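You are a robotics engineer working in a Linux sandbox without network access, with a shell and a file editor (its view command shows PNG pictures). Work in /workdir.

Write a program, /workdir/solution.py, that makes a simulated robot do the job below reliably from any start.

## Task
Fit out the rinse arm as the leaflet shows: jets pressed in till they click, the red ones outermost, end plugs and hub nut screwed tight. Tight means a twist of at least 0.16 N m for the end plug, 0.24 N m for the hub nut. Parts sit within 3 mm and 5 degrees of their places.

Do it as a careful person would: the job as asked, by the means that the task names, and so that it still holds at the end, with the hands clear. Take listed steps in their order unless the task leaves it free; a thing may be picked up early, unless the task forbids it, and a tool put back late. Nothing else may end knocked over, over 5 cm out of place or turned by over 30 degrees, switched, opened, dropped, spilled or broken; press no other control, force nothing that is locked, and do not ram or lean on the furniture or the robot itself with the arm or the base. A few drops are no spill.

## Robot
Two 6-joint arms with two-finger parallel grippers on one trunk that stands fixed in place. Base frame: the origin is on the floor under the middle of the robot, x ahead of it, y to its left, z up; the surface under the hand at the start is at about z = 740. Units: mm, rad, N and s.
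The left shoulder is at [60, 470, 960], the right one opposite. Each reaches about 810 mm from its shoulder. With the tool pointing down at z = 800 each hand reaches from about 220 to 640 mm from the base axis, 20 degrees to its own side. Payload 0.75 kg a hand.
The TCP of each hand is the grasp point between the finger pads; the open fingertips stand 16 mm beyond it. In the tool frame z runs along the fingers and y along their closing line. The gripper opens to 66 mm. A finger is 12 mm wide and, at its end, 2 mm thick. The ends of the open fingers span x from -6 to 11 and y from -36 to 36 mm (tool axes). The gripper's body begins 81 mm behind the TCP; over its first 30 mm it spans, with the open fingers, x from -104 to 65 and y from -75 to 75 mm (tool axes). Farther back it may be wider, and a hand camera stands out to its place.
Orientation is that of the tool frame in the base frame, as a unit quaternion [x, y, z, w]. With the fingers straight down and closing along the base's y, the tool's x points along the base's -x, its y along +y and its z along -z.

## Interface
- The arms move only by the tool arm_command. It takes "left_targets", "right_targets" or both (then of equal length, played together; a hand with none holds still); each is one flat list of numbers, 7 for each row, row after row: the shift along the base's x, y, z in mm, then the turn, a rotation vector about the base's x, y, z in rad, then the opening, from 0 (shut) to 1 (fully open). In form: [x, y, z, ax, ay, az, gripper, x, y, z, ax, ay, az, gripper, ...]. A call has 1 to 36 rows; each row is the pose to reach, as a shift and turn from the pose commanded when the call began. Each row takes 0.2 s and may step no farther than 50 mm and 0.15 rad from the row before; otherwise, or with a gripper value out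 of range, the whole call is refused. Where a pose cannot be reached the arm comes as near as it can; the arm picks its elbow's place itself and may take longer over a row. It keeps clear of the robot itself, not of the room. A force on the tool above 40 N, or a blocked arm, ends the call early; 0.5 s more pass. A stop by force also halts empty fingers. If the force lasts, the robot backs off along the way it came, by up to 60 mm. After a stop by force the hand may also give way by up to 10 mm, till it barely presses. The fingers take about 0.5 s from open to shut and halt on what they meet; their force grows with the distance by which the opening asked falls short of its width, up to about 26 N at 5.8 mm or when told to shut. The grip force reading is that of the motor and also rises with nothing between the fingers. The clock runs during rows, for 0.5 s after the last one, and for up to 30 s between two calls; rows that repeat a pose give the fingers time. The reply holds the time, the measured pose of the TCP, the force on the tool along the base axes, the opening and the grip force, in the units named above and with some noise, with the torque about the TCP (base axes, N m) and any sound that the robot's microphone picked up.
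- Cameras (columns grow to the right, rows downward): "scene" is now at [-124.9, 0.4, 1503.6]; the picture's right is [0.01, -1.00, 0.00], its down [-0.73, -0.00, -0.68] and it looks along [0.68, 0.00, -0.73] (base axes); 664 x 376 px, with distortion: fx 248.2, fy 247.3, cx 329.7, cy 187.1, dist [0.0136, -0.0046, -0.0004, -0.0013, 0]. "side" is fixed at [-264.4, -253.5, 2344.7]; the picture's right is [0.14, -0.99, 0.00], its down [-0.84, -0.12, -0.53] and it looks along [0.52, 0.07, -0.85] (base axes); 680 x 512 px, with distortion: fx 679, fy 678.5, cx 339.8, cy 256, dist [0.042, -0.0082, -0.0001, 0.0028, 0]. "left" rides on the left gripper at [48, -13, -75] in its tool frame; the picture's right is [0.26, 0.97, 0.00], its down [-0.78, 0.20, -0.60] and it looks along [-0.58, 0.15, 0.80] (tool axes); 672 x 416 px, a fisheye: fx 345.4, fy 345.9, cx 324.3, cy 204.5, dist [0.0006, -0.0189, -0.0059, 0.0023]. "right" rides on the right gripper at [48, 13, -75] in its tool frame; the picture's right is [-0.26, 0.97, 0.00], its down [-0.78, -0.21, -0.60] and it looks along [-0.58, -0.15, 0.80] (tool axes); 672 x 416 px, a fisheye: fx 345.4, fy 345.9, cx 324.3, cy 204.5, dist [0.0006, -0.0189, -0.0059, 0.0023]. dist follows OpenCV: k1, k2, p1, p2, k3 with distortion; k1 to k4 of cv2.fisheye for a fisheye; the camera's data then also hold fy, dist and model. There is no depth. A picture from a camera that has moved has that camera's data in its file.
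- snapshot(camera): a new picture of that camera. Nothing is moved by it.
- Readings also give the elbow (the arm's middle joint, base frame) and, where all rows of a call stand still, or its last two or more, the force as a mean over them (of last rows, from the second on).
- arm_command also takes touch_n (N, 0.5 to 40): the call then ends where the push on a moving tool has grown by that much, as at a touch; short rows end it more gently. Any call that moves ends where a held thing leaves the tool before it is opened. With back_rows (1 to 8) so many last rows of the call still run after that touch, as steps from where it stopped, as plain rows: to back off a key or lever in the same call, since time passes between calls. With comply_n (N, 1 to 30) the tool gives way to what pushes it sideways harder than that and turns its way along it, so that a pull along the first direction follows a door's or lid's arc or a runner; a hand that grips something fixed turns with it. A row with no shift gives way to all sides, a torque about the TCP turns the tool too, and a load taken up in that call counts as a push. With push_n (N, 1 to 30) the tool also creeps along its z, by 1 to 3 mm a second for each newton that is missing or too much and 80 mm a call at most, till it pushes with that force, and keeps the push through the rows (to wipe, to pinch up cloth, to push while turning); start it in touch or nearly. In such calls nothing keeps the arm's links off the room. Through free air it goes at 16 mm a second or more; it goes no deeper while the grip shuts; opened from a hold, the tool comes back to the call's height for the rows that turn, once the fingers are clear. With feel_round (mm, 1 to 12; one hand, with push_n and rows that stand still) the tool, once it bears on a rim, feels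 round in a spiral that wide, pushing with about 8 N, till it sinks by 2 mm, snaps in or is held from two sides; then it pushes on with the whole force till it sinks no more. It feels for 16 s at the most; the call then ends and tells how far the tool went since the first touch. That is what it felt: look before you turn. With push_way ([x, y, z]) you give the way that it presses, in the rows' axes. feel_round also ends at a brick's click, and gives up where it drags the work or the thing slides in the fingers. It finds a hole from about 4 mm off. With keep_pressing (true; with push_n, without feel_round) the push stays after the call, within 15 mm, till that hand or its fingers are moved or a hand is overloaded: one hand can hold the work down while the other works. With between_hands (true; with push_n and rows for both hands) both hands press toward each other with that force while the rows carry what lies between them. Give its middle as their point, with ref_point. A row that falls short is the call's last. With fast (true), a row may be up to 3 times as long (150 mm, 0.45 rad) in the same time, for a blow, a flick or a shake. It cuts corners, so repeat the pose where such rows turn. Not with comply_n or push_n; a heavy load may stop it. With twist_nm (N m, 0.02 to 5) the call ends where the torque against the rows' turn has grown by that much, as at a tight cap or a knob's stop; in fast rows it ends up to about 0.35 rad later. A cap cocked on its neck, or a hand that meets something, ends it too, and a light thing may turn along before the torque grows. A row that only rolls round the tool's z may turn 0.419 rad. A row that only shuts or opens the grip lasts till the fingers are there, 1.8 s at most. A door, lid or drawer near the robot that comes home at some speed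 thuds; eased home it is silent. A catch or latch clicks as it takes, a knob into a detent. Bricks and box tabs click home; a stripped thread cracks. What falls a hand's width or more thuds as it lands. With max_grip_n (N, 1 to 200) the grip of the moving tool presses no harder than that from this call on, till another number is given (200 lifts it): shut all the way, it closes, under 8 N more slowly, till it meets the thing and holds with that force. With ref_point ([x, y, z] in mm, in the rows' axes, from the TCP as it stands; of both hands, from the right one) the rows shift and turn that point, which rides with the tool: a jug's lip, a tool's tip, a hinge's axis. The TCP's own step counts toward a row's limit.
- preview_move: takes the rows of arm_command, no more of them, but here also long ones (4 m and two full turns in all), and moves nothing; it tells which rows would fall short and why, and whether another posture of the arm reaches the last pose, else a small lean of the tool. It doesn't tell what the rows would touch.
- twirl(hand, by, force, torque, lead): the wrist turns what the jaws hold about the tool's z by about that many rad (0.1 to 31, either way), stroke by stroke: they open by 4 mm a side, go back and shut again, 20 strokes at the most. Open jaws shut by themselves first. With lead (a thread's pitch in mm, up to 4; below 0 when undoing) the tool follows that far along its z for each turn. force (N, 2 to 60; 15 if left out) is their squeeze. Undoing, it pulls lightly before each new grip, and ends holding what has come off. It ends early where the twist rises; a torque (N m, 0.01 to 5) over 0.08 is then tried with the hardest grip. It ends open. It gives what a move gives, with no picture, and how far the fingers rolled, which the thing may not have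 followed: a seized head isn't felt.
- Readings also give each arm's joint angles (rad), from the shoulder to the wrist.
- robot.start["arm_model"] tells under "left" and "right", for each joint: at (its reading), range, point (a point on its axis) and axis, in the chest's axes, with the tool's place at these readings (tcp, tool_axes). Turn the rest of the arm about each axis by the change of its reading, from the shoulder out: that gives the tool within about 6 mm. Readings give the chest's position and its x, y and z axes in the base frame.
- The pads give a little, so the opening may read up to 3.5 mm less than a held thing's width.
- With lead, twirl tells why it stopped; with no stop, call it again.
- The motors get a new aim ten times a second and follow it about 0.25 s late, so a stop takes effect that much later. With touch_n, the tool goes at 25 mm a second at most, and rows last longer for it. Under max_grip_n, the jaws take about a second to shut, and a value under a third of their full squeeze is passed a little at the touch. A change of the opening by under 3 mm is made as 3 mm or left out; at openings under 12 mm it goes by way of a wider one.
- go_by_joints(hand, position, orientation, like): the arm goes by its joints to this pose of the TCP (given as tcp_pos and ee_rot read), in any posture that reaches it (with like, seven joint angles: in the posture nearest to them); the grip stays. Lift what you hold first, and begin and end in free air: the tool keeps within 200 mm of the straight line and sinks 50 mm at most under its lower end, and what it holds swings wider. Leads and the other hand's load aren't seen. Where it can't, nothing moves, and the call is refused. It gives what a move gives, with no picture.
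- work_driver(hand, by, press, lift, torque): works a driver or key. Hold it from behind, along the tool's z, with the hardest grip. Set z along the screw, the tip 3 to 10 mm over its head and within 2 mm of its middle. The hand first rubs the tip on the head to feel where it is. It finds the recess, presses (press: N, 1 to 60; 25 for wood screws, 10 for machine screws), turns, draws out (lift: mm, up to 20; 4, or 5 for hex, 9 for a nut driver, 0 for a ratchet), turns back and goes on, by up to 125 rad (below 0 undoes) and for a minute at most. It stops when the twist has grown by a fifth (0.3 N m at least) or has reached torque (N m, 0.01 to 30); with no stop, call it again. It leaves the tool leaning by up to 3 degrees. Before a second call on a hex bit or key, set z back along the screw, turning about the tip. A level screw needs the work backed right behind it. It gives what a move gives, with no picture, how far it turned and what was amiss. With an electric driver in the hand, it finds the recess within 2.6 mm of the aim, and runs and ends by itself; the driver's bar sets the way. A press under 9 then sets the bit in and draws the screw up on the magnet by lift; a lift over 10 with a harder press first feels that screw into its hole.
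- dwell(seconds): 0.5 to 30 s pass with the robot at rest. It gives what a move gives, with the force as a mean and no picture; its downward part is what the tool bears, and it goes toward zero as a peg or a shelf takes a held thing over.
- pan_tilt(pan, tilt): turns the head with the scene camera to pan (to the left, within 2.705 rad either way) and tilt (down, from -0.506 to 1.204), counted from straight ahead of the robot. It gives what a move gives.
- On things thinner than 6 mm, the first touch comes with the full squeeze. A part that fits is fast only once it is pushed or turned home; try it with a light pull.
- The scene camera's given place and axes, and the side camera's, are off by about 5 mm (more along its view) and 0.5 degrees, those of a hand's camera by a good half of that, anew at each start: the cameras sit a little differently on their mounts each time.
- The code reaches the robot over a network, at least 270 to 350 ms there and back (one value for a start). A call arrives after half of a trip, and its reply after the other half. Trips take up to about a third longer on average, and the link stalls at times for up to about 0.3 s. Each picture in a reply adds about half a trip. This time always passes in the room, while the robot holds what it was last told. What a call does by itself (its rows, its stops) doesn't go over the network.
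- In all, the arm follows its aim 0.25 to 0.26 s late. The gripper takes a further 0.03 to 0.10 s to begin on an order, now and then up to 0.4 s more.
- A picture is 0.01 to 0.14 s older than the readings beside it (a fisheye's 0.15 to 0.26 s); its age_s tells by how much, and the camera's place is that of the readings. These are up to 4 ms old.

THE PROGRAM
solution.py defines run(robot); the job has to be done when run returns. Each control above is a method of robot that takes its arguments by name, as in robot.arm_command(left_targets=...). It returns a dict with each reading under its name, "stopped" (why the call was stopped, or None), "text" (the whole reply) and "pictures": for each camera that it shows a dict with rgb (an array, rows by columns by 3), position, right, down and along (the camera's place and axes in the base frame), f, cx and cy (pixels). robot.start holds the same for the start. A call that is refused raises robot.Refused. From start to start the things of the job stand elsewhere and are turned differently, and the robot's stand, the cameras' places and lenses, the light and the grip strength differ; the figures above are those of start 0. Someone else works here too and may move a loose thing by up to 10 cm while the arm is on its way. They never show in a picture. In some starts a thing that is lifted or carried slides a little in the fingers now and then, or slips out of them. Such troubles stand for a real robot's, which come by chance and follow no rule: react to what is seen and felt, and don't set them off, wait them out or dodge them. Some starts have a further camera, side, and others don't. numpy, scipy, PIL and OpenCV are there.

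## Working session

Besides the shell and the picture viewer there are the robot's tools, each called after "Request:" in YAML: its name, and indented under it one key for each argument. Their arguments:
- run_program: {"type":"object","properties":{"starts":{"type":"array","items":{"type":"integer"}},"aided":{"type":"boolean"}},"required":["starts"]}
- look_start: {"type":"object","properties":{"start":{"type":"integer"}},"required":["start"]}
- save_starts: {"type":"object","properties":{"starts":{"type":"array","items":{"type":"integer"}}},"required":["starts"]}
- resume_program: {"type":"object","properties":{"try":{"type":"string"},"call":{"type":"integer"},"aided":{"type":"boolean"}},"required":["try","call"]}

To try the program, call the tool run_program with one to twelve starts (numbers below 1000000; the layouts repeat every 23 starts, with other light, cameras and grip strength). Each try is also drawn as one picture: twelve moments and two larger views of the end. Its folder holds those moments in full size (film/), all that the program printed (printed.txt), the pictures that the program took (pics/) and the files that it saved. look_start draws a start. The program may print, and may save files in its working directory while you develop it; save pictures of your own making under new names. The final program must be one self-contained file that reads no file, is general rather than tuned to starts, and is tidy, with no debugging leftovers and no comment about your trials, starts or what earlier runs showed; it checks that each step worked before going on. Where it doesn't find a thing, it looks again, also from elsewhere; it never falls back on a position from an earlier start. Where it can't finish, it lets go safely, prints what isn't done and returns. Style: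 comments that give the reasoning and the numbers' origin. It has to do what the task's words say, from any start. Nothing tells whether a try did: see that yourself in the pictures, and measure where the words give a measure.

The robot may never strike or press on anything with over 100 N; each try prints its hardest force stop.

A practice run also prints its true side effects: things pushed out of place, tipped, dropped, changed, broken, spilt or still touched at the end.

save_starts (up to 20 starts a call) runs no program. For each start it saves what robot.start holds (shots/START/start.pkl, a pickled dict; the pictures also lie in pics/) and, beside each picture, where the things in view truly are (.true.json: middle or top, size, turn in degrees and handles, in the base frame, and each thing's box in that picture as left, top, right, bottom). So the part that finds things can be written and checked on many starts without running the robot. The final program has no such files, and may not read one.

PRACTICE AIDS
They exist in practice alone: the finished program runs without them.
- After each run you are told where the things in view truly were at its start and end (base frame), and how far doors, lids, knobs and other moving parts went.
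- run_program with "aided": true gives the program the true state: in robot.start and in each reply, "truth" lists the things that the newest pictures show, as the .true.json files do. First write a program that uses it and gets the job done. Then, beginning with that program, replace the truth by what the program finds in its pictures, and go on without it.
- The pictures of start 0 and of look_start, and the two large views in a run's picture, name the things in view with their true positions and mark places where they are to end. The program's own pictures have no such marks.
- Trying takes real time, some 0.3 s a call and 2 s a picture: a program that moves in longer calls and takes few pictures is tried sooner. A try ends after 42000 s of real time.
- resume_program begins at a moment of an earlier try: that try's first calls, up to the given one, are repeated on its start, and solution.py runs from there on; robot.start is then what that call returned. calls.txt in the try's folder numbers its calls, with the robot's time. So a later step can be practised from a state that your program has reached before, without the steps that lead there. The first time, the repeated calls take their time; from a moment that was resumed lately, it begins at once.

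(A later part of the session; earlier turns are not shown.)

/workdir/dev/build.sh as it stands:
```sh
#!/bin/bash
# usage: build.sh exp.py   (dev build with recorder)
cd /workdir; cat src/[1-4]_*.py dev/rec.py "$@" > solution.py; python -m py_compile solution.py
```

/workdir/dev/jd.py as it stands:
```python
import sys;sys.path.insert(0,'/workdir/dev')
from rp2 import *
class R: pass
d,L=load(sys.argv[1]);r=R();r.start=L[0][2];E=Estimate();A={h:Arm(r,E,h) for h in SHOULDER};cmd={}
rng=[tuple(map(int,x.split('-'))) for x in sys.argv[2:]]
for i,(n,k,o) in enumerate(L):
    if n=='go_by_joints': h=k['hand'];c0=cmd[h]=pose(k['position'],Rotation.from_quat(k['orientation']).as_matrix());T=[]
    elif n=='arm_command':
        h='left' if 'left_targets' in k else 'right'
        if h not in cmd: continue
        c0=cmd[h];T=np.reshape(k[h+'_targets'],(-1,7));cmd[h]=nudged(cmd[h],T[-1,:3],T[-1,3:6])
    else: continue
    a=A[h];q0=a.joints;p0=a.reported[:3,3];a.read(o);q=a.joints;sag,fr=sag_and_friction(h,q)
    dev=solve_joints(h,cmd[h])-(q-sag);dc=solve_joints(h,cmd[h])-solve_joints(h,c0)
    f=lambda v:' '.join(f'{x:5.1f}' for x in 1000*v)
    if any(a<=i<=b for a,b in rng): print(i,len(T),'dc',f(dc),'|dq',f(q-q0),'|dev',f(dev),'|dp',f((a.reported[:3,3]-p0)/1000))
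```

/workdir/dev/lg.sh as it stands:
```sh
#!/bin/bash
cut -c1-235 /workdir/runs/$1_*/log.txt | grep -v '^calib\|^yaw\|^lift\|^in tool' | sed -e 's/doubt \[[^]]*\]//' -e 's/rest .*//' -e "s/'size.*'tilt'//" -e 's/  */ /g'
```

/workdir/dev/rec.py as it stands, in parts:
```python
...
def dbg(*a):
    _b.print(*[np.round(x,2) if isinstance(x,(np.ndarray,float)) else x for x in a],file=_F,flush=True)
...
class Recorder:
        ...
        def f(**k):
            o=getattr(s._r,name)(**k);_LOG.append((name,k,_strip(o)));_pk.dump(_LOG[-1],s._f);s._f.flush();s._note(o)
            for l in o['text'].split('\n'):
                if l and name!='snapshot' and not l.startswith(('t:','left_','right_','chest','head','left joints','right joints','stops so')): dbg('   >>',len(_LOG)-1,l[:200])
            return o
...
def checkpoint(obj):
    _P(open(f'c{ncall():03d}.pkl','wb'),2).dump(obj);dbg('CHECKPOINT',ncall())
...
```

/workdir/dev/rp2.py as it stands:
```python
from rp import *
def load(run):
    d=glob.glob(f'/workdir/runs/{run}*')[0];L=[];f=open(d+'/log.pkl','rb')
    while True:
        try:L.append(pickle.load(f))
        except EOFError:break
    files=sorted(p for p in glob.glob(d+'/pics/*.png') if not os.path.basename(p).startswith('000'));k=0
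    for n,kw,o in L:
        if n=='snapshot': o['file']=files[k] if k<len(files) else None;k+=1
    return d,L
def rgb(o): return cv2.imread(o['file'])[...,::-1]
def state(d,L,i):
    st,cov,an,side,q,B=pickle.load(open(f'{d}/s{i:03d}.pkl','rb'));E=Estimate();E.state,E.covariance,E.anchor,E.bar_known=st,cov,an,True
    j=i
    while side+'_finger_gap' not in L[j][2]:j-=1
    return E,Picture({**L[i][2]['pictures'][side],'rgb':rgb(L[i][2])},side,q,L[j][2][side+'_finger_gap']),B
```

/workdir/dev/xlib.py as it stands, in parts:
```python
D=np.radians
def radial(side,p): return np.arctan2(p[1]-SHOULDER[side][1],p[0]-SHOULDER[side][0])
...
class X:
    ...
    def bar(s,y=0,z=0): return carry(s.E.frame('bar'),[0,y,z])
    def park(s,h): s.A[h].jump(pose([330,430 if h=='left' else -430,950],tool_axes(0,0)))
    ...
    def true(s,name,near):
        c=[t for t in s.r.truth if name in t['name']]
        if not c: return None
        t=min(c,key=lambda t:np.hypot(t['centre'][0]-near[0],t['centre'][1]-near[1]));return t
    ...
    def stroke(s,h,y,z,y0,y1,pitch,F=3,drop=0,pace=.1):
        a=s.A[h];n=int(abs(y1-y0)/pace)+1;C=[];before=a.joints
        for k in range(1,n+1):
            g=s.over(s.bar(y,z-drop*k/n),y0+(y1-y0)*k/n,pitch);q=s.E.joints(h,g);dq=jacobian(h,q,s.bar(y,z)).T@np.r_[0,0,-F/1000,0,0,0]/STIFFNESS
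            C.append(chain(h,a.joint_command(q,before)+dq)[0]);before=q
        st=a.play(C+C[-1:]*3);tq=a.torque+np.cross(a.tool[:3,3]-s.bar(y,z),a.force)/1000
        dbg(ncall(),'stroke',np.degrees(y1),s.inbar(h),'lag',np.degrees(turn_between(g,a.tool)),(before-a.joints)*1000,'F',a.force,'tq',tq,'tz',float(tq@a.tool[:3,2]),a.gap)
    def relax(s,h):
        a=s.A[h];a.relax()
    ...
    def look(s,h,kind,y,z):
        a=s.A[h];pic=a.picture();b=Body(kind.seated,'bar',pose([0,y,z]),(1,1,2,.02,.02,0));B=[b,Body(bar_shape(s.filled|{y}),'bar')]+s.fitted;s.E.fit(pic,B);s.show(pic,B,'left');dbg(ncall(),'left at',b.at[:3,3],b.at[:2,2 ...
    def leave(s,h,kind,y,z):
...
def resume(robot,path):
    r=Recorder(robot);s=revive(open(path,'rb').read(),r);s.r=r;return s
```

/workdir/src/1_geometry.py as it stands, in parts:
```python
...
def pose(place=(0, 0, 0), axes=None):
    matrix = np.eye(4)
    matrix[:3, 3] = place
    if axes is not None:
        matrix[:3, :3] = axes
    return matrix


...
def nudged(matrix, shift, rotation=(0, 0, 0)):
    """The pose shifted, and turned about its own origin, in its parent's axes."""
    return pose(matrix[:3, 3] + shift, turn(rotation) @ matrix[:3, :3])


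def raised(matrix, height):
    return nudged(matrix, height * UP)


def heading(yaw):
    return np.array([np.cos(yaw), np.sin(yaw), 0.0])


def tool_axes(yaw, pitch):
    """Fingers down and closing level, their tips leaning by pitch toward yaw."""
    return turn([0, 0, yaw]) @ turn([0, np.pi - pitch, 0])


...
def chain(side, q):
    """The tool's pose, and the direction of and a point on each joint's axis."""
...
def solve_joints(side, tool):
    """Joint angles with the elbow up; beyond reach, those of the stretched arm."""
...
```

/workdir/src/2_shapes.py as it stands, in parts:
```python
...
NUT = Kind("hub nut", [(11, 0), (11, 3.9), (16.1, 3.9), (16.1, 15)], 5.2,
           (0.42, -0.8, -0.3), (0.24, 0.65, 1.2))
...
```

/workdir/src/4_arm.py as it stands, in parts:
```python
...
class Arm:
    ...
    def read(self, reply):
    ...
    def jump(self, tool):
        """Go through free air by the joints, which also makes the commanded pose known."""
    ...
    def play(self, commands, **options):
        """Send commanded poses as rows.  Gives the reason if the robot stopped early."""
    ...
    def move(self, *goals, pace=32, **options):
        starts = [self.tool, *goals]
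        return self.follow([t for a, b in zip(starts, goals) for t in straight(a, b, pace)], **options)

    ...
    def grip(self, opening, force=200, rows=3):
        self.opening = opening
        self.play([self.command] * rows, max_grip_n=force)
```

```bash
cd /workdir; cat > dev/e6.py <<'E'
def run(robot):
    s=X(robot);s.park('left');h='right';a=s.A[h];g=pose([585,-150,880],tool_axes(D(50),D(22)));a.jump(raised(g,20));a.move(g)
    def gbj(q):
        a.command=chain(h,q)[0];a.read(a.robot.go_by_joints(hand=h,position=a.command[:3,3].tolist(),orientation=Rotation.from_matrix(a.command[:3,:3]).as_quat().tolist(),like=np.insert(q,2,0).tolist()))
    def rows(q): a.play([chain(h,q)[0]]*2)
    def st(f,j,d,n):
        for _ in range(n): f(solve_joints(h,a.command)+np.eye(6)[j]*d/1000)
    st(rows,4,0,3);st(rows,4,3,6);st(rows,4,-3,8);st(rows,1,3,5)
    st(gbj,4,0,2);st(gbj,4,3,6);st(gbj,4,-3,8);st(gbj,1,3,5)
    for d in [.7]*7+[-.7]*9: a.play([nudged(a.command,d*heading(.55))]*2)
E
dev/build.sh dev/xlib.py dev/e6.py
```

```text
(no output)
```

Request:
run_program:
  starts: [0]
  aided: true

```text
start 0: the program ran to its end; ended at 78 s after 62 calls; force stops 0; side effects: none; picture: runs/016_start0/film.png
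truly, at the start (base frame, mm): bearing bush middle [490.0, 129.0, 750.0], turned -87.0 degrees; hub seal middle [687.0, 166.0, 744.0], turned -125.0 degrees; hub cover middle [687.0, -425.0, 744.0], turned -95.0 degrees; red drive jet middle [386.0, -105.0, 760.0], turned -88.0 degrees; blue fan jet middle [384.0, -60.0, 760.0], turned -88.0 degrees; blue fan jet middle [388.0, -150.0, 760.0], turned -88.0 degrees; blue fan jet middle [396.0, -284.0, 760.0], turned -93.0 degrees; blue fan jet middle [398.0, -239.0, 760.0], turned -93.0 degrees; red drive jet middle [394.0, -329.0, 760.0], turned -93.0 degrees; end plug middle [382.0, -5.0, 759.0], turned -88.0 degrees; end plug middle [391.0, -384.0, 759.0], turned -93.0 degrees; hub nut middle [599.0, -435.0, 747.0], turned -127.0 degrees; left jet rack middle [385.0, -75.0, 748.0], turned -88.0 degrees; right jet rack middle [395.0, -314.0, 748.0], turned -93.0 degrees; rinse arm middle [585.0, -150.0, 785.0], turned -90.0 degrees
truly, at the end (base frame, mm): bearing bush middle [490.0, 129.0, 750.0], turned -87.0 degrees; hub seal middle [687.0, 166.0, 744.0], turned -125.0 degrees; hub cover middle [687.0, -425.0, 744.0], turned -95.0 degrees; red drive jet middle [386.0, -105.0, 760.0], turned -88.0 degrees; blue fan jet middle [384.0, -60.0, 760.0], turned -88.0 degrees; blue fan jet middle [388.0, -150.0, 760.0], turned -88.0 degrees; blue fan jet middle [396.0, -284.0, 760.0], turned -93.0 degrees; blue fan jet middle [398.0, -239.0, 760.0], turned -93.0 degrees; red drive jet middle [394.0, -329.0, 760.0], turned -93.0 degrees; end plug middle [382.0, -5.0, 759.0], turned -88.0 degrees; end plug middle [391.0, -384.0, 759.0], turned -93.0 degrees; hub nut middle [599.0, -435.0, 747.0], turned -127.0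 degrees; rinse arm middle [585.0, -150.0, 785.0], turned -90.0 degrees; left jet rack middle [385.0, -75.0, 748.0], turned -88.0 degrees; leaflet middle [846.0, -74.0, 873.0], turned -92.0 degrees; right jet rack middle [395.0, -314.0, 748.0], turned -93.0 degrees
```

```bash
cd /workdir/dev; python jd.py 016 3-99 | sed -e 's/  */ /g'; grep -n "" ../runs/016_start0/calls.txt | sed -n '25,30p'
```

```text
3 5 dc -2.2 34.6 40.6 8.2 -56.0 -11.9 |dq 0.1 36.7 29.0 12.7 -62.9 -12.5 |dev -2.7 13.0 6.7 4.8 -0.8 -5.3 |dp 1.4 2.1 -28.4
4 2 dc 0.0 0.0 0.0 -0.0 -0.0 -0.0 |dq 0.0 0.4 0.1 -0.0 -0.2 -0.0 |dev -2.7 12.6 6.7 4.8 -0.6 -5.2 |dp 0.0 0.0 -0.3
5 2 dc -0.0 -0.0 0.0 0.0 -0.0 -0.0 |dq -0.3 0.2 0.4 0.6 0.1 0.4 |dev -2.4 12.3 6.3 4.2 -0.7 -5.6 |dp -0.1 -0.2 -0.3
6 2 dc 0.0 0.0 -0.0 -0.0 0.0 0.0 |dq -0.1 0.5 0.1 -0.4 0.1 0.2 |dev -2.3 11.8 6.1 4.6 -0.8 -5.8 |dp 0.0 -0.1 -0.4
7 2 dc 0.0 0.0 0.0 0.0 3.0 -0.0 |dq 0.3 0.3 4.7 1.4 -1.2 -2.1 |dev -2.6 11.4 1.4 3.3 3.4 -3.7 |dp -1.1 -0.2 -1.8
8 2 dc 0.0 0.0 0.0 -0.0 3.0 -0.0 |dq -0.2 0.1 0.1 0.1 0.0 -0.1 |dev -2.3 11.3 1.3 3.1 6.4 -3.6 |dp 0.0 -0.1 -0.1
9 2 dc -0.0 -0.0 0.0 0.0 3.0 -0.0 |dq -0.1 0.9 -0.3 2.3 4.5 -1.6 |dev -2.2 10.5 1.6 0.8 4.8 -2.0 |dp -0.8 0.0 -0.7
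10 2 dc 0.0 0.0 -0.0 -0.0 3.0 0.0 |dq -0.1 0.1 0.3 -0.0 0.1 -0.0 |dev -2.1 10.3 1.3 0.9 7.7 -1.9 |dp -0.1 -0.1 -0.2
11 2 dc -0.0 -0.0 0.0 0.0 3.0 -0.0 |dq -0.2 0.0 0.1 0.9 9.2 -0.5 |dev -1.9 10.3 1.2 -0.0 1.4 -1.4 |dp -1.6 -0.7 -0.6
12 2 dc 0.0 0.0 0.0 -0.0 3.0 0.0 |dq -0.1 0.2 0.1 -0.0 -0.0 -0.0 |dev -1.8 10.1 1.1 0.0 4.5 -1.4 |dp 0.0 -0.1 -0.2
13 2 dc 0.0 0.0 -0.0 -0.0 -3.0 0.0 |dq -0.0 -0.4 1.3 0.0 -0.5 -0.0 |dev -1.7 10.4 -0.2 0.0 2.0 -1.3 |dp -0.1 -0.1 -0.2
14 2 dc 0.0 0.0 0.0 0.0 -3.0 -0.0 |dq -0.1 0.2 -0.1 -0.0 -0.2 -0.0 |dev -1.7 10.2 -0.1 0.0 -0.8 -1.3 |dp 0.1 0.0 -0.1
15 2 dc 0.0 0.0 0.0 -0.0 -3.0 -0.0 |dq -0.2 0.6 -1.7 -3.3 0.5 -0.4 |dev -1.5 9.6 1.6 3.4 -4.3 -0.9 |dp 0.4 -0.5 0.2
16 2 dc -0.0 -0.0 0.0 0.0 -3.0 -0.0 |dq -0.1 0.1 -0.1 -0.0 -0.1 -0.0 |dev -1.5 9.5 1.8 3.4 -7.2 -0.9 |dp 0.1 0.0 0.0
17 2 dc 0.0 0.0 0.0 0.0 -3.0 0.0 |dq 0.4 0.3 0.6 2.0 -5.5 -2.4 |dev -1.8 9.2 1.2 1.4 -4.7 1.5 |dp 0.5 0.8 0.0
18 2 dc 0.0 0.0 0.0 -0.0 -3.0 -0.0 |dq -0.1 0.1 -0.1 -0.0 -0.1 -0.0 |dev -1.8 9.1 1.4 1.4 -7.5 1.5 |dp 0.1 0.0 0.0
19 2 dc 0.0 0.0 0.0 -0.0 -3.0 -0.0 |dq -0.2 -0.2 -0.2 -0.1 -4.9 2.1 |dev -1.6 9.3 1.6 1.5 -5.6 -0.6 |dp 1.0 0.3 0.5
20 2 dc 0.0 0.0 0.0 -0.0 -3.0 0.0 |dq -0.1 0.4 -0.8 -0.1 -0.2 -0.2 |dev -1.5 8.9 2.3 1.6 -8.4 -0.3 |dp 0.2 0.0 0.0
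21 2 dc -0.0 3.0 -0.0 0.0 0.0 -0.0 |dq 0.0 0.4 -0.4 0.2 -7.3 0.3 |dev -1.5 11.5 2.8 1.5 -1.1 -0.6 |dp 1.4 0.7 0.4
22 2 dc 0.0 3.0 0.0 -0.0 -0.0 0.0 |dq -0.1 0.7 -0.1 -0.0 -1.7 -0.1 |dev -1.5 13.9 2.9 1.5 0.7 -0.6 |dp 0.2 0.0 -0.2
23 2 dc -0.0 3.0 0.0 0.0 -0.0 -0.0 |dq -0.1 2.3 0.6 2.2 -3.4 -1.8 |dev -1.4 14.5 2.2 -0.7 4.0 1.3 |dp 0.2 0.4 -1.4
24 2 dc -0.0 3.0 -0.0 0.0 0.0 0.0 |dq -0.6 2.3 0.8 1.6 0.3 -1.9 |dev -0.8 15.3 1.4 -2.4 3.7 3.2 |dp -0.3 -0.3 -1.7
25 2 dc 0.0 3.0 0.0 -0.0 -0.0 -0.0 |dq 0.2 7.7 -0.8 -4.1 4.7 -0.3 |dev -0.9 10.6 2.2 1.7 -1.0 3.5 |dp -1.0 -1.1 -4.8
26 0 dc 0.0 0.0 0.0 0.0 0.0 0.0 |dq -0.1 0.1 -0.2 -0.0 -0.1 -0.0 |dev -0.9 10.5 2.4 1.7 -0.8 3.5 |dp 0.1 0.0 0.0
27 0 dc 0.0 0.0 0.0 0.0 0.0 0.0 |dq -0.0 0.3 -0.5 -0.0 0.3 0.0 |dev -0.9 10.3 2.9 1.7 -1.2 3.5 |dp 0.0 0.0 0.0
28 0 dc 0.0 0.0 0.0 0.0 0.0 0.0 |dq -0.1 0.2 -0.1 -0.0 -0.2 -0.0 |dev -0.8 10.0 3.0 1.8 2.0 3.5 |dp 0.1 0.0 -0.1
29 0 dc 0.0 0.0 0.0 0.0 0.0 0.0 |dq 0.1 -0.2 3.2 0.1 -1.7 -0.0 |dev -0.9 10.2 -0.2 1.7 6.7 3.5 |dp -0.5 -0.2 -0.9
30 0 dc 0.0 0.0 0.0 0.0 0.0 0.0 |dq -0.0 0.1 0.4 0.2 11.0 0.4 |dev -0.9 10.1 -0.6 1.5 -1.4 3.1 |dp -2.1 -0.9 -0.9
31 0 dc 0.0 0.0 0.0 0.0 0.0 0.0 |dq 0.1 0.1 -0.2 0.0 -0.2 0.0 |dev -1.0 10.0 -0.4 1.5 1.8 3.1 |dp 0.1 0.1 0.0
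32 0 dc 0.0 0.0 0.0 0.0 0.0 0.0 |dq 0.1 -0.1 0.2 0.0 0.1 0.0 |dev -1.0 10.1 -0.5 1.5 4.7 3.1 |dp -0.1 0.0 0.0
33 0 dc 0.0 0.0 0.0 0.0 0.0 0.0 |dq 0.0 0.7 5.3 -0.0 -4.0 -0.2 |dev -1.1 9.3 -5.8 1.5 11.6 3.3 |dp -0.6 -0.4 -2.1
34 0 dc 0.0 0.0 0.0 0.0 0.0 0.0 |dq -0.5 -0.4 -0.6 -0.0 5.8 0.0 |dev -0.5 9.7 -5.2 1.5 2.8 3.2 |dp -0.6 -0.6 0.1
35 0 dc 0.0 0.0 0.0 0.0 0.0 0.0 |dq 0.0 -0.2 -1.0 -0.2 1.5 -0.4 |dev -0.6 9.9 -4.3 1.7 -1.7 3.6 |dp 0.0 0.0 0.4
36 0 dc 0.0 0.0 0.0 0.0 0.0 0.0 |dq 0.5 0.9 -1.8 0.1 -1.0 5.4 |dev -1.1 9.0 -2.4 1.6 -3.7 -1.8 |dp 0.2 0.5 0.2
37 0 dc 0.0 0.0 0.0 0.0 0.0 0.0 |dq 0.2 -0.1 -0.1 0.0 -2.0 0.0 |dev -1.3 9.1 -2.4 1.6 -4.7 -1.8 |dp 0.3 0.3 0.2
38 0 dc 0.0 0.0 0.0 0.0 0.0 0.0 |dq -0.4 0.5 -2.2 1.6 -0.3 -1.7 |dev -0.9 8.6 -0.2 -0.0 -7.4 -0.1 |dp 0.6 0.3 0.5
39 0 dc 0.0 0.0 0.0 0.0 0.0 0.0 |dq -0.3 0.0 -1.5 0.5 -13.5 -3.1 |dev -0.6 8.6 1.3 -0.6 3.2 3.0 |dp 2.7 1.1 1.4
40 0 dc 0.0 0.0 0.0 0.0 0.0 0.0 |dq -0.1 -0.3 1.1 -0.0 -0.7 -0.1 |dev -0.5 8.9 0.2 -0.6 0.8 3.0 |dp 0.0 -0.1 -0.2
41 0 dc 0.0 0.0 0.0 0.0 0.0 0.0 |dq -0.0 0.5 -1.0 -0.0 0.6 0.0 |dev -0.5 8.4 1.2 -0.5 -2.8 3.0 |dp 0.0 0.0 0.0
42 0 dc 0.0 0.0 0.0 0.0 0.0 0.0 |dq 0.1 0.1 -0.2 -0.4 -0.2 0.0 |dev -0.6 11.2 1.5 -0.1 -2.6 3.0 |dp 0.1 0.1 0.0
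43 0 dc 0.0 0.0 0.0 0.0 0.0 0.0 |dq -0.4 -0.2 2.4 -0.2 -6.5 -0.2 |dev -0.2 14.4 -0.9 0.0 3.9 3.2 |dp 0.7 -0.1 -0.3
44 0 dc 0.0 0.0 0.0 0.0 0.0 0.0 |dq -0.1 3.8 0.1 2.1 4.8 -0.7 |dev -0.1 13.6 -1.0 -2.1 -0.8 3.9 |dp -1.3 -0.2 -2.7
45 0 dc 0.0 0.0 0.0 0.0 0.0 0.0 |dq 0.0 0.1 -0.1 0.3 -0.1 -1.5 |dev -0.2 16.5 -1.0 -2.4 -0.8 5.4 |dp 0.0 0.1 0.0
46 0 dc 0.0 0.0 0.0 0.0 0.0 0.0 |dq 0.3 0.7 -0.9 0.3 -5.4 0.4 |dev -0.4 18.8 -0.0 -2.7 4.7 5.0 |dp 1.0 0.7 0.3
47 2 dc 0.1 3.0 -5.7 -0.3 2.6 0.6 |dq -0.2 2.6 0.2 0.4 -0.2 -0.1 |dev -0.2 19.2 -5.9 -3.4 7.5 5.7 |dp -0.2 -0.2 -1.7
48 2 dc 0.1 3.0 -5.7 -0.3 2.6 0.6 |dq 0.0 0.3 0.0 -0.0 -0.1 -0.0 |dev -0.1 22.0 -11.6 -3.7 10.2 6.3 |dp 0.0 0.0 -0.2
49 2 dc 0.1 3.0 -5.7 -0.3 2.6 0.6 |dq 0.2 1.8 0.2 -0.6 0.2 -0.4 |dev -0.3 23.2 -17.5 -3.5 12.6 7.4 |dp -0.3 -0.1 -1.2
50 2 dc 0.1 3.1 -5.8 -0.3 2.7 0.6 |dq 0.1 5.4 -5.4 0.1 3.4 0.1 |dev -0.3 20.9 -17.9 -3.9 11.9 7.9 |dp 0.1 0.2 -1.5
51 2 dc 0.1 3.1 -5.8 -0.3 2.7 0.6 |dq -0.7 3.1 -6.8 -0.2 3.4 -0.0 |dev 0.5 21.0 -16.9 -4.0 11.2 8.5 |dp 1.1 0.1 0.2
52 2 dc 0.1 3.1 -5.9 -0.3 2.7 0.6 |dq 0.3 4.5 -6.9 0.1 2.6 0.2 |dev 0.2 19.6 -15.9 -4.4 11.3 9.0 |dp 0.5 0.6 -0.4
53 2 dc 0.1 3.1 -5.9 -0.3 2.7 0.6 |dq -0.1 0.7 -2.7 -0.0 1.1 0.1 |dev 0.3 22.0 -19.1 -4.7 12.8 9.5 |dp 0.4 0.2 0.4
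54 2 dc -0.1 -3.1 5.9 0.3 -2.7 -0.6 |dq 0.0 0.2 -0.5 0.0 -0.1 0.0 |dev 0.2 18.7 -12.7 -4.5 10.2 8.9 |dp 0.1 0.1 0.1
55 2 dc -0.1 -3.1 5.9 0.3 -2.7 -0.6 |dq -0.2 0.6 -0.4 -0.0 -0.5 -0.0 |dev 0.4 15.0 -6.4 -4.1 8.0 8.3 |dp 0.3 0.0 -0.2
56 2 dc -0.1 -3.1 5.8 0.3 -2.7 -0.6 |dq 0.2 -0.0 7.4 0.1 -4.7 0.0 |dev 0.1 11.9 -8.0 -3.9 10.0 7.7 |dp -1.0 -0.5 -2.3
57 2 dc -0.1 -3.1 5.8 0.3 -2.7 -0.6 |dq -0.2 -0.0 0.5 -0.1 4.8 -0.0 |dev 0.2 8.9 -2.7 -3.5 2.5 7.1 |dp -1.0 -0.6 -0.5
58 2 dc -0.1 -3.0 5.7 0.3 -2.6 -0.6 |dq 0.1 0.1 0.2 0.0 0.1 0.0 |dev 0.1 5.8 2.9 -3.2 -0.2 6.5 |dp -0.1 0.0 -0.1
59 2 dc -0.1 -3.0 5.7 0.3 -2.6 -0.6 |dq -0.1 -0.1 0.7 0.0 0.0 -0.0 |dev 0.1 2.8 7.8 -2.9 -2.9 5.9 |dp -0.1 -0.1 -0.2
60 2 dc -0.1 -3.0 5.7 0.3 -2.6 -0.6 |dq -0.2 0.2 6.4 0.1 -1.4 0.0 |dev 0.3 -0.4 7.1 -2.6 -4.1 5.3 |dp -1.1 -0.8 -2.3
61 2 dc -0.1 -3.0 5.6 0.3 -2.6 -0.6 |dq 0.2 0.0 5.7 0.0 -3.5 -0.1 |dev 0.0 -3.5 7.0 -2.3 -3.2 4.8 |dp -0.9 -0.4 -1.8
62 2 dc -0.1 -3.0 5.6 0.3 -2.6 -0.6 |dq -0.0 -0.8 1.5 -0.0 -0.5 -0.0 |dev -0.0 -5.6 11.1 -2.0 -5.3 4.2 |dp -0.1 -0.1 0.0
25:25 34.5 s arm_command
26:26 35.6 s go_by_joints
27:27 36.7 s go_by_joints
28:28 37.8 s go_by_joints
29:29 38.9 s go_by_joints
30:30 39.9 s go_by_joints
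```

```bash
cd /workdir; cat > dev/e6.py <<'E'
def run(robot):
    s=X(robot);s.park('left');h='right';a=s.A[h];g=pose([585,-150,880],tool_axes(D(50),D(22)));a.jump(raised(g,20));a.move(g)
    def rows(q): a.play([chain(h,q+np.eye(6)[5]*r)[0] for r in(.03,-.03,.03,0,0)])
    def st(f,j,d,n):
        for _ in range(n): f(solve_joints(h,a.command)+np.eye(6)[j]*d/1000)
    st(rows,4,0,2);st(rows,4,3,6);st(rows,4,-3,7);st(rows,1,3,5);st(rows,0,1,6);st(rows,2,-3,7)
E
dev/build.sh dev/xlib.py dev/e6.py
```

```text
(no output)
```

Request:
run_program:
  starts: [0]
  aided: true

```text
start 0: the program ran to its end; ended at 69 s after 36 calls; force stops 0; side effects: none; picture: runs/017_start0/film.png
truly, at the start (base frame, mm): bearing bush middle [490.0, 129.0, 750.0], turned -87.0 degrees; hub seal middle [687.0, 166.0, 744.0], turned -125.0 degrees; hub cover middle [687.0, -425.0, 744.0], turned -95.0 degrees; red drive jet middle [386.0, -105.0, 760.0], turned -88.0 degrees; blue fan jet middle [384.0, -60.0, 760.0], turned -88.0 degrees; blue fan jet middle [388.0, -150.0, 760.0], turned -88.0 degrees; blue fan jet middle [396.0, -284.0, 760.0], turned -93.0 degrees; blue fan jet middle [398.0, -239.0, 760.0], turned -93.0 degrees; red drive jet middle [394.0, -329.0, 760.0], turned -93.0 degrees; end plug middle [382.0, -5.0, 759.0], turned -88.0 degrees; end plug middle [391.0, -384.0, 759.0], turned -93.0 degrees; hub nut middle [599.0, -435.0, 747.0], turned -127.0 degrees; left jet rack middle [385.0, -75.0, 748.0], turned -88.0 degrees; right jet rack middle [395.0, -314.0, 748.0], turned -93.0 degrees; rinse arm middle [585.0, -150.0, 785.0], turned -90.0 degrees
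truly, at the end (base frame, mm): bearing bush middle [490.0, 129.0, 750.0], turned -87.0 degrees; hub seal middle [687.0, 166.0, 744.0], turned -125.0 degrees; hub cover middle [687.0, -425.0, 744.0], turned -95.0 degrees; red drive jet middle [386.0, -105.0, 760.0], turned -88.0 degrees; blue fan jet middle [384.0, -60.0, 760.0], turned -88.0 degrees; blue fan jet middle [388.0, -150.0, 760.0], turned -88.0 degrees; blue fan jet middle [396.0, -284.0, 760.0], turned -93.0 degrees; blue fan jet middle [398.0, -239.0, 760.0], turned -93.0 degrees; red drive jet middle [394.0, -329.0, 760.0], turned -93.0 degrees; end plug middle [382.0, -5.0, 759.0], turned -88.0 degrees; end plug middle [391.0, -384.0, 759.0], turned -93.0 degrees; hub nut middle [599.0, -435.0, 747.0], turned -127.0 degrees; rinse arm middle [585.0, -150.0, 785.0], turned -90.0 degrees; left jet rack middle [385.0, -75.0, 748.0], turned -88.0 degrees; leaflet middle [846.0, -74.0, 873.0], turned -92.0 degrees; right jet rack middle [395.0, -314.0, 748.0], turned -93.0 degrees
```

```bash
cd /workdir/dev; python jd.py 017 3-99 | sed -e 's/  */ /g' -e 's/-\?0\.0/0/g'
```

```text
3 5 dc -2.2 34.6 40.6 8.2 -56.0 -11.9 |dq 0 33.4 30.6 13.0 -64.7 -14.1 |dev -2.6 16.2 5.2 4.6 1.0 -3.7 |dp 1.7 2.2 -26.9
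4 5 dc 0 0 0 0 0 0 |dq -0.9 3.8 1.4 4.9 4.3 1.9 |dev -1.7 12.4 3.7 -0.3 -3.3 -5.6 |dp -1.6 -0.5 -3.0
5 5 dc 0 0 0 0 0 0 |dq -0.1 0.6 0.8 -3.5 -6.1 0.2 |dev -1.6 11.8 2.9 3.2 2.8 -5.8 |dp 1.2 -0.2 -0.4
6 5 dc 0 0 0 0 3.0 0 |dq -0.3 0.5 0.2 3.8 7.4 -5.0 |dev -1.3 11.2 2.6 -0.6 -1.7 -0.8 |dp -1.5 -0.2 -0.8
7 5 dc 0 0 0 0 3.0 0 |dq -0.2 1.6 0.3 -0.4 0.1 -2.1 |dev -1.1 9.6 2.3 -0.2 1.2 1.2 |dp -0.2 -0.3 -1.1
8 5 dc 0 0 0 0 3.0 0 |dq 0 0.2 0.1 -2.2 10 2.9 |dev -1.1 9.4 2.2 2.1 -5.8 -1.6 |dp -1.6 -1.1 -0.9
9 5 dc 0 0 0 0 3.0 0 |dq 0.5 0.6 -0.8 -1.2 -5.7 6.1 |dev -1.6 8.7 3.0 3.2 3.0 -7.8 |dp 1.2 0.7 0.2
10 5 dc 0 0 0 0 3.0 0 |dq -0.1 0.2 0.2 -0.1 8.9 -0.1 |dev -1.5 8.5 2.8 3.3 -3.0 -7.7 |dp -1.6 -0.8 -0.8
11 5 dc 0 0 0 0 3.0 0 |dq -0.4 0.3 1.4 -0.3 -1.8 -3.8 |dev -1.1 8.2 1.4 3.6 1.8 -3.8 |dp 0.1 -0.3 -0.6
12 5 dc 0 0 0 0 -3.0 0 |dq -0.1 0.3 -0.5 1.8 0.3 -7.1 |dev -1.0 7.9 1.9 1.8 -1.5 3.3 |dp -0.1 0.2 0.1
13 5 dc 0 0 0 0 -3.0 0 |dq 0 0.2 0.3 -2.0 -4.9 8.9 |dev -1.0 7.6 1.7 3.7 0.4 -5.6 |dp 0.9 0 0
14 5 dc 0 0 0 0 -3.0 0 |dq -0.1 0.2 0 3.8 -0.1 -3.9 |dev -0.8 7.4 1.7 -0.1 -2.5 -1.7 |dp -0.2 0.5 0
15 5 dc 0 0 0 0 -3.0 0 |dq 0.1 0.1 0.1 0.6 -4.0 -0.8 |dev -0.9 7.4 1.6 -0.6 -1.5 -0.9 |dp 0.6 0.4 0.2
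16 5 dc 0 0 0 0 -3.0 0 |dq -0.1 -0.2 -0.5 -2.3 -1.4 4.8 |dev -0.8 7.6 2.1 1.7 -3.1 -5.8 |dp 0.6 -0.2 0.3
17 5 dc 0 0 0 0 -3.0 0 |dq -0.1 0.5 -0.7 0.1 -8.8 -1.9 |dev -0.7 7.0 2.8 1.6 2.8 -3.9 |dp 1.7 0.7 0.5
18 5 dc 0 0 0 0 -3.0 0 |dq 0.3 -0.3 2.7 -1.4 -5.0 2.3 |dev -1.0 7.3 0.1 3.0 4.8 -6.2 |dp 0.3 0 -0.5
19 5 dc 0 3.0 0 0 0 0 |dq -0.2 -0.4 0.5 3.5 5.3 -4.5 |dev -0.8 10.7 -0.4 -0.5 -0.6 -1.7 |dp -1.3 -0.1 -0.2
20 5 dc 0 3.0 0 0 0 0 |dq -0.1 0.6 -0.5 -4.0 -4.6 2.2 |dev -0.7 13.1 0.1 3.5 4.1 -3.9 |dp 1.3 -0.2 0
21 5 dc 0 3.0 0 0 0 0 |dq 0 1.8 -0.7 5.6 3.2 -3.3 |dev -0.7 14.3 0.8 -2.1 0.9 -0.6 |dp -1.1 0.5 -0.9
22 5 dc 0 3.0 0 0 0 0 |dq 0 5.4 -0.4 -6.0 3.3 12.1 |dev -0.7 11.9 1.2 3.9 -2.5 -12.7 |dp -0.4 -1.3 -3.6
23 5 dc 0 3.0 0 0 0 0 |dq -0.1 3.2 -0.6 0.8 -0.5 -3.7 |dev -0.6 11.7 1.8 3.2 -1.9 -9.0 |dp 0 0.1 -1.7
24 5 dc 1.0 0 0 0 0 0 |dq -0.2 0.3 0.5 1.6 -3.5 -5.2 |dev 0.6 11.4 1.3 1.5 1.6 -3.8 |dp 0.4 0.3 -0.1
25 5 dc 1.0 0 0 0 0 0 |dq 0.5 0.9 -0.9 -0.4 4.6 -2.2 |dev 1.0 10.5 2.2 1.9 -3.1 -1.5 |dp -0.8 0 -0.5
26 5 dc 1.0 0 0 0 0 0 |dq -0.5 0.3 -0.1 2.2 -3.1 0.5 |dev 2.6 10.2 2.3 -0.4 0.1 -2.1 |dp 0.6 0.3 0.1
27 5 dc 1.0 0 0 0 0 0 |dq 0.3 0.2 0.6 -0.1 0.6 -0.4 |dev 3.2 10 1.7 -0.2 -0.5 -1.7 |dp -0.4 0 -0.4
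28 5 dc 1.0 0 0 0 0 0 |dq 1.0 -0.5 5.5 -1.6 -4.3 0.2 |dev 3.2 10.5 -3.9 1.4 3.8 -1.9 |dp -0.7 0 -1.4
29 5 dc 1.0 0 0 0 0 0 |dq 1.1 0.4 -1.1 2.1 2.4 -3.7 |dev 3.2 10.1 -2.8 -0.7 1.4 1.8 |dp -0.8 0.7 0
30 5 dc 0 0 -3.0 0 0 0 |dq 0.2 0.3 -5.8 -1.8 3.5 2.6 |dev 3.0 9.8 0 1.1 -2.2 -0.8 |dp 0.9 0.4 1.6
31 5 dc 0 0 -3.0 0 0 0 |dq 0.4 0.6 -2.4 -2.4 -0.2 4.5 |dev 2.6 9.2 -0.6 3.5 -1.9 -5.3 |dp 0.5 0.1 0.5
32 5 dc 0 0 -3.0 0 0 0 |dq -0.1 0.3 -3.3 2.5 -0.2 -3.4 |dev 2.7 9.0 -0.2 1.1 -1.7 -1.9 |dp 0.7 0.8 1.1
33 5 dc 0 0 -3.0 0 0 0 |dq 0.2 -0.1 -1.0 -1.8 -3.0 1.7 |dev 2.5 9.1 -2.3 2.9 1.3 -3.7 |dp 0.7 0.1 0.6
34 5 dc 0 0 -3.0 0 0 0 |dq 0.2 0.7 -8.8 -0.3 7.0 3.8 |dev 2.3 8.4 3.5 3.2 -5.7 -7.5 |dp 0.7 0.6 2.2
35 5 dc 0 0 -3.0 0 0 0 |dq 0.7 0.4 -0.6 -0.4 -4.1 3.0 |dev 1.6 8.0 1.2 3.7 -1.6 -10.5 |dp 0.7 0.7 0.2
36 5 dc 0 0 -3.0 0 0 0 |dq 0.2 0.1 -2.5 4.1 -1.3 -9.9 |dev 1.4 8.0 0.7 -0.4 -0.3 -0.6 |dp 0.4 1.1 1.1
```

```bash
cd /workdir; cat > dev/e5.py <<'E'
def run(robot):
    s=resume(robot,'/workdir/runs/015_start0/c066.pkl');h='right';a=s.A[h];yaw0=radial(h,s.bar());p=D(22);z=35.96
    s.held.at=pose([6,0,19],s.held.at[:3,:3])
    for k in range(30):
        s.stroke(h,0,z,yaw0+D(50),yaw0-D(50),p,2,.4)
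        a.relax();a.grip(42);s.stroke(h,0,z-.4,yaw0-D(50),yaw0+D(50),p,0,pace=.13);z=s.look(h,NUT,0,z-.4)[2];a.grip(0)
        if z<29.9:break
    checkpoint(s)
E
sed -i "s/b.support,s.true(kind.name,s.bar(y)))$/b.support,s.true(kind.name,s.bar(y)));return b.at[:3,3]/" dev/xlib.py
dev/build.sh dev/xlib.py dev/e5.py
```

```text
(no output)
```

Request:
resume_program:
  try: "015_start0"
  call: 269
  aided: true

```text
start 0: the program ran to its end; ended at 789 s after 102 calls; force stops 0; side effects: ra nut is still touched; picture: runs/018_start0/film.png
truly, at the start (base frame, mm): bearing bush middle [490.0, 129.0, 750.0], turned -87.0 degrees; hub seal middle [687.0, 166.0, 744.0], turned -125.0 degrees; hub cover middle [687.0, -425.0, 744.0], turned -95.0 degrees; red drive jet middle [386.0, -105.0, 760.0], turned -88.0 degrees; blue fan jet middle [384.0, -60.0, 760.0], turned -88.0 degrees; blue fan jet middle [388.0, -150.0, 760.0], turned -88.0 degrees; blue fan jet middle [396.0, -284.0, 760.0], turned -93.0 degrees; blue fan jet middle [398.0, -239.0, 760.0], turned -93.0 degrees; red drive jet middle [394.0, -329.0, 760.0], turned -93.0 degrees; end plug middle [382.0, -5.0, 759.0], turned -88.0 degrees; end plug middle [391.0, -384.0, 759.0], turned -93.0 degrees; hub nut middle [599.0, -435.0, 747.0], turned -127.0 degrees; left jet rack middle [385.0, -75.0, 748.0], turned -88.0 degrees; right jet rack middle [395.0, -314.0, 748.0], turned -93.0 degrees; rinse arm middle [585.0, -150.0, 785.0], turned -90.0 degrees
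truly, at the end (base frame, mm): hub seal middle [584.0, -150.0, 789.0], turned 166.0 degrees; hub cover middle [584.0, -150.0, 799.0], turned -65.0 degrees; red drive jet middle [386.0, -105.0, 760.0], turned -88.0 degrees; blue fan jet middle [384.0, -60.0, 760.0], turned -88.0 degrees; blue fan jet middle [388.0, -150.0, 760.0], turned -88.0 degrees; blue fan jet middle [396.0, -284.0, 760.0], turned -93.0 degrees; blue fan jet middle [398.0, -239.0, 760.0], turned -93.0 degrees; red drive jet middle [394.0, -329.0, 760.0], turned -93.0 degrees; end plug middle [382.0, -5.0, 759.0], turned -88.0 degrees; end plug middle [391.0, -384.0, 759.0], turned -93.0 degrees; hub nut middle [584.0, -150.0, 812.0], turned -131.0 degrees; rinse arm middle [584.0, -150.0, 785.0], turned -90.0 degrees; left jet rack middle [385.0, -75.0, 748.0], turned -88.0 degrees; right jet rack middle [395.0, -314.0, 748.0], turned -93.0 degrees; leaflet middle [846.0, -74.0, 873.0], turned -92.0 degrees
```

```bash
cd /workdir; dev/lg.sh 018 | grep -v 'stroke 81' | sed -e "s/{'name.*'centre'//" -e 's/ F \[[^]]*\]//'
```

```text
1 stroke -18.43 [-0.28 -0.26 33.67] lag [ 0.24 0.08 -0.22] [ 1.27 0.09 -6.05 -2.75 6.5 -4.19] tq [ 0.65 -0.31 0.11] tz 0.16 29.0
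5 left at [-0.13 0.26 35.39] [-0.35 -0.21] 0.94 : [584.0, -150.0, 817.0], : 0, 'foot_top_z': [810.0, 825.0]}
7 stroke -18.43 [ 0.29 -0.03 34.9 ] lag [0.25 0.04 0.35] [ 2.21 2.98 -5.66 -5.07 7.43 7.7 ] tq [ 0.3 -0.31 0.14] tz 0.0 29.0
11 left at [-0.12 0.23 35.06] [-0.45 -0.08] 0.94 : [585.0, -150.0, 817.0], : 0, 'foot_top_z': [810.0, 825.0]}
13 stroke -18.43 [-0.22 0.16 34.17] lag [0.3 0.11 0.02] [ 1.5 1.79 -4.31 -5.51 4.82 1.77] tq [ 0.6 -0.35 0.13] tz 0.12 29.0
17 left at [-0.16 0.2 34.77] [-0.4 -0.09] 0.96 : [584.0, -150.0, 817.0], : 0, 'foot_top_z': [809.0, 824.0]}
19 stroke -18.43 [-0.02 0.02 33.79] lag [ 0.21 0.2 -0.13] [ 1.55 -1.62 2.26 -5.35 -1. 0.89] tq [ 0.62 -0.37 0.09] tz 0.17 29.0
23 left at [ 0. 0.33 34.14] [-0.53 -0.01] 0.89 : [585.0, -150.0, 816.0], : 0, 'foot_top_z': [809.0, 824.0]}
25 stroke -18.43 [-0.1 0.12 33.4 ] lag [ 0.23 -0.04 0.6 ] [ 1.57 5.83 -12.45 -3.99 13.06 9.65] tq [ 0.3 -0.23 0.16] tz -0.02 29.0
29 left at [-0.09 0.21 33.96] [-0.48 0.01] 0.88 : [584.0, -150.0, 816.0], : 0, 'foot_top_z': [809.0, 824.0]}
31 stroke -18.43 [-0.7 0.1 32.4] lag [ 0.26 0.42 -0.02] [ 1.99 -1.51 1.05 -9.39 -1.35 4.68] tq [ 0.6 -0.38 0.11] tz 0.14 29.0
35 left at [-0.05 -0.05 33.71] [-0.39 0.12] 0.92 : [584.0, -150.0, 816.0], : 0, 'foot_top_z': [808.0, 823.0]}
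37 stroke -18.43 [-0.66 0.28 32.02] lag [ 0.19 0.45 -0.01] [ 1.57 -3.61 4.78 -9.14 -4.2 5.25] tq [ 0.39 -0.48 0.11] tz 0.08 29.0
41 left at [ 0.05 0.13 33.23] [-0.37 -0.18] 0.89 : [585.0, -150.0, 815.0], : 0, 'foot_top_z': [808.0, 823.0]}
43 stroke -18.43 [ 0.15 -0.4 31.84] lag [ 0.18 0.22 -0.48] [ 1.81 -3.97 5.53 -4.31 -4.22 -4.5 ] tq [ 0.64 -0.38 0.14] tz 0.13 29.0
47 left at [-0.17 -0.02 32.93] [-0.31 0.01] 0.95 : [584.0, -150.0, 815.0], : 0, 'foot_top_z': [807.0, 822.0]}
49 stroke -18.43 [-0.57 -0.17 31.36] lag [0.23 0.27 0.77] [ 2.91 4.38 -11.15 -9.1 10.73 16.42] tq [ 0.3 -0.29 0.15] tz -0.01 29.0
53 left at [-0.19 -0.04 32.54] [-0.35 -0.04] 0.92 : [584.0, -150.0, 815.0], : 0, 'foot_top_z': [807.0, 822.0]}
55 stroke -18.43 [ 0.36 -0.39 31.06] lag [ 0.3 0.23 -0.45] [ 2.71 -3.5 4.5 -6.29 -1.97 -3.09] tq [ 0.59 -0.39 0.12] tz 0.14 29.0
59 left at [-0.23 -0.27 32.37] [-0.42 -0. ] 0.97 : [584.0, -150.0, 814.0], : 0, 'foot_top_z': [807.0, 822.0]}
61 stroke -18.43 [ 0.26 -0.48 31.51] lag [ 0.15 0.16 -0.56] [ 1.58 -3.55 6.27 -3.05 -5.5 -6.15] tq [ 0.51 -0.51 0.13] tz 0.11 29.0
65 left at [-0.15 -0.03 31.73] [-0.36 -0.08] 0.92 : [584.0, -150.0, 814.0], : 0, 'foot_top_z': [806.0, 821.0]}
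67 stroke -18.43 [-0.25 -0.32 30.67] lag [0.17 0.19 0.53] [ 2.47 3.28 -7.69 -6.51 7.32 11.86] tq [ 0.28 -0.28 0.15] tz -0.02 29.0
71 left at [-0.17 -0.16 31.32] [-0.22 0.04] 0.99 : [584.0, -150.0, 813.0], : 0, 'foot_top_z': [806.0, 821.0]}
73 stroke -18.43 [ 0.07 -0.15 30.41] lag [0.2 0.13 0.56] [ 2.56 3.11 -7.06 -6.35 8.31 12.15] tq [ 0.25 -0.36 0.11] tz 0.02 29.0
77 left at [-0.15 -0.12 31.03] [-0.35 -0.04] 0.9 : [584.0, -150.0, 813.0], : 0, 'foot_top_z': [806.0, 821.0]}
79 stroke -18.43 [ 0.1 -0.29 30.11] lag [ 0.34 0.11 -0.51] [ 1.98 -0.38 -0.14 -4.68 0.74 -6.35] tq [ 0.59 -0.34 0.13] tz 0.12 29.0
83 left at [-0.1 -0.2 30.77] [-0.27 -0.01] 0.96 : [584.0, -150.0, 813.0], : 0, 'foot_top_z': [805.0, 820.0]}
85 stroke -18.43 [-0.56 0.03 29.82] lag [0.11 0.2 0.32] [ 1.13 1.83 -4.46 -5.16 3.36 7.54] tq [ 0.31 -0.32 0.14] tz 0.01 29.0
89 left at [-0.02 -0.19 30.33] [-0.2 -0.11] 0.89 : [585.0, -150.0, 812.0], : 0, 'foot_top_z': [805.0, 820.0]}
91 stroke -18.43 [ 0.27 -0.49 29.29] lag [ 0.2 -0.02 -0.25] [ 1.57 0.67 -3.34 -1.45 4.03 -3.97] tq [ 0.58 -0.3 0.12] tz 0.12 29.0
95 left at [ 0.09 -0.15 30.02] [-0.32 -0.03] 0.92 : [584.0, -150.0, 812.0], : 0, 'foot_top_z': [804.0, 819.0]}
97 stroke -18.43 [-0.54 -0.02 28.31] lag [0.16 0.29 0.57] [ 2.14 1.48 -5.97 -7.85 6.17 13.02] tq [ 0.27 -0.29 0.12] tz 0.01 29.0
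101 left at [ 0.16 -0.03 29.35] [-0.35 -0.23] 0.89 : [584.0, -150.0, 811.0], : 0, 'foot_top_z': [804.0, 819.0]}
CHECKPOINT 102
```

```bash
cd /workdir; cat > dev/e5.py <<'E'
def run(robot):
    s=resume(robot,'/workdir/runs/018_start0/c102.pkl');h='right';a=s.A[h];yaw0=radial(h,s.bar());p=D(22);z=29
    for k in range(4):
        for y in range(50,-50,-10): s.stroke(h,0,z,yaw0+D(y),yaw0+D(y-10),p,0,0,.05)
        s.stroke(h,0,z,yaw0-D(50),yaw0-D(46),p,0,0,.05)
        a.relax();a.grip(42);s.stroke(h,0,z,yaw0-D(46),yaw0+D(50),p,0,pace=.13);s.look(h,NUT,0,z);a.grip(0);dbg('nut yaw',s.true('nut',s.bar())['yaw'])
E
dev/build.sh dev/xlib.py dev/e5.py
```

```text
(no output)
```

Request:
resume_program:
  try: "018_start0"
  call: 371
  aided: true

```text
start 0: the program ran to its end; ended at 928 s after 64 calls; force stops 0; side effects: ra nut is still touched; picture: runs/019_start0/film.png
truly, at the start (base frame, mm): bearing bush middle [490.0, 129.0, 750.0], turned -87.0 degrees; hub seal middle [687.0, 166.0, 744.0], turned -125.0 degrees; hub cover middle [687.0, -425.0, 744.0], turned -95.0 degrees; red drive jet middle [386.0, -105.0, 760.0], turned -88.0 degrees; blue fan jet middle [384.0, -60.0, 760.0], turned -88.0 degrees; blue fan jet middle [388.0, -150.0, 760.0], turned -88.0 degrees; blue fan jet middle [396.0, -284.0, 760.0], turned -93.0 degrees; blue fan jet middle [398.0, -239.0, 760.0], turned -93.0 degrees; red drive jet middle [394.0, -329.0, 760.0], turned -93.0 degrees; end plug middle [382.0, -5.0, 759.0], turned -88.0 degrees; end plug middle [391.0, -384.0, 759.0], turned -93.0 degrees; hub nut middle [599.0, -435.0, 747.0], turned -127.0 degrees; left jet rack middle [385.0, -75.0, 748.0], turned -88.0 degrees; right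 jet rack middle [395.0, -314.0, 748.0], turned -93.0 degrees; rinse arm middle [585.0, -150.0, 785.0], turned -90.0 degrees
truly, at the end (base frame, mm): hub seal middle [585.0, -150.0, 789.0], turned 165.0 degrees; hub cover middle [584.0, -150.0, 799.0], turned -67.0 degrees; red drive jet middle [386.0, -105.0, 760.0], turned -88.0 degrees; blue fan jet middle [384.0, -60.0, 760.0], turned -88.0 degrees; blue fan jet middle [388.0, -150.0, 760.0], turned -88.0 degrees; blue fan jet middle [396.0, -284.0, 760.0], turned -93.0 degrees; blue fan jet middle [398.0, -239.0, 760.0], turned -93.0 degrees; red drive jet middle [394.0, -329.0, 760.0], turned -93.0 degrees; end plug middle [382.0, -5.0, 759.0], turned -88.0 degrees; end plug middle [391.0, -384.0, 759.0], turned -93.0 degrees; hub nut middle [584.0, -150.0, 811.0], turned -91.0 degrees; rinse arm middle [585.0, -150.0, 785.0], turned -90.0 degrees; left jet rack middle [385.0, -75.0, 748.0], turned -88.0 degrees; right jet rack middle [395.0, -314.0, 748.0], turned -93.0 degrees; leaflet middle [846.0, -74.0, 873.0], turned -92.0 degrees
```

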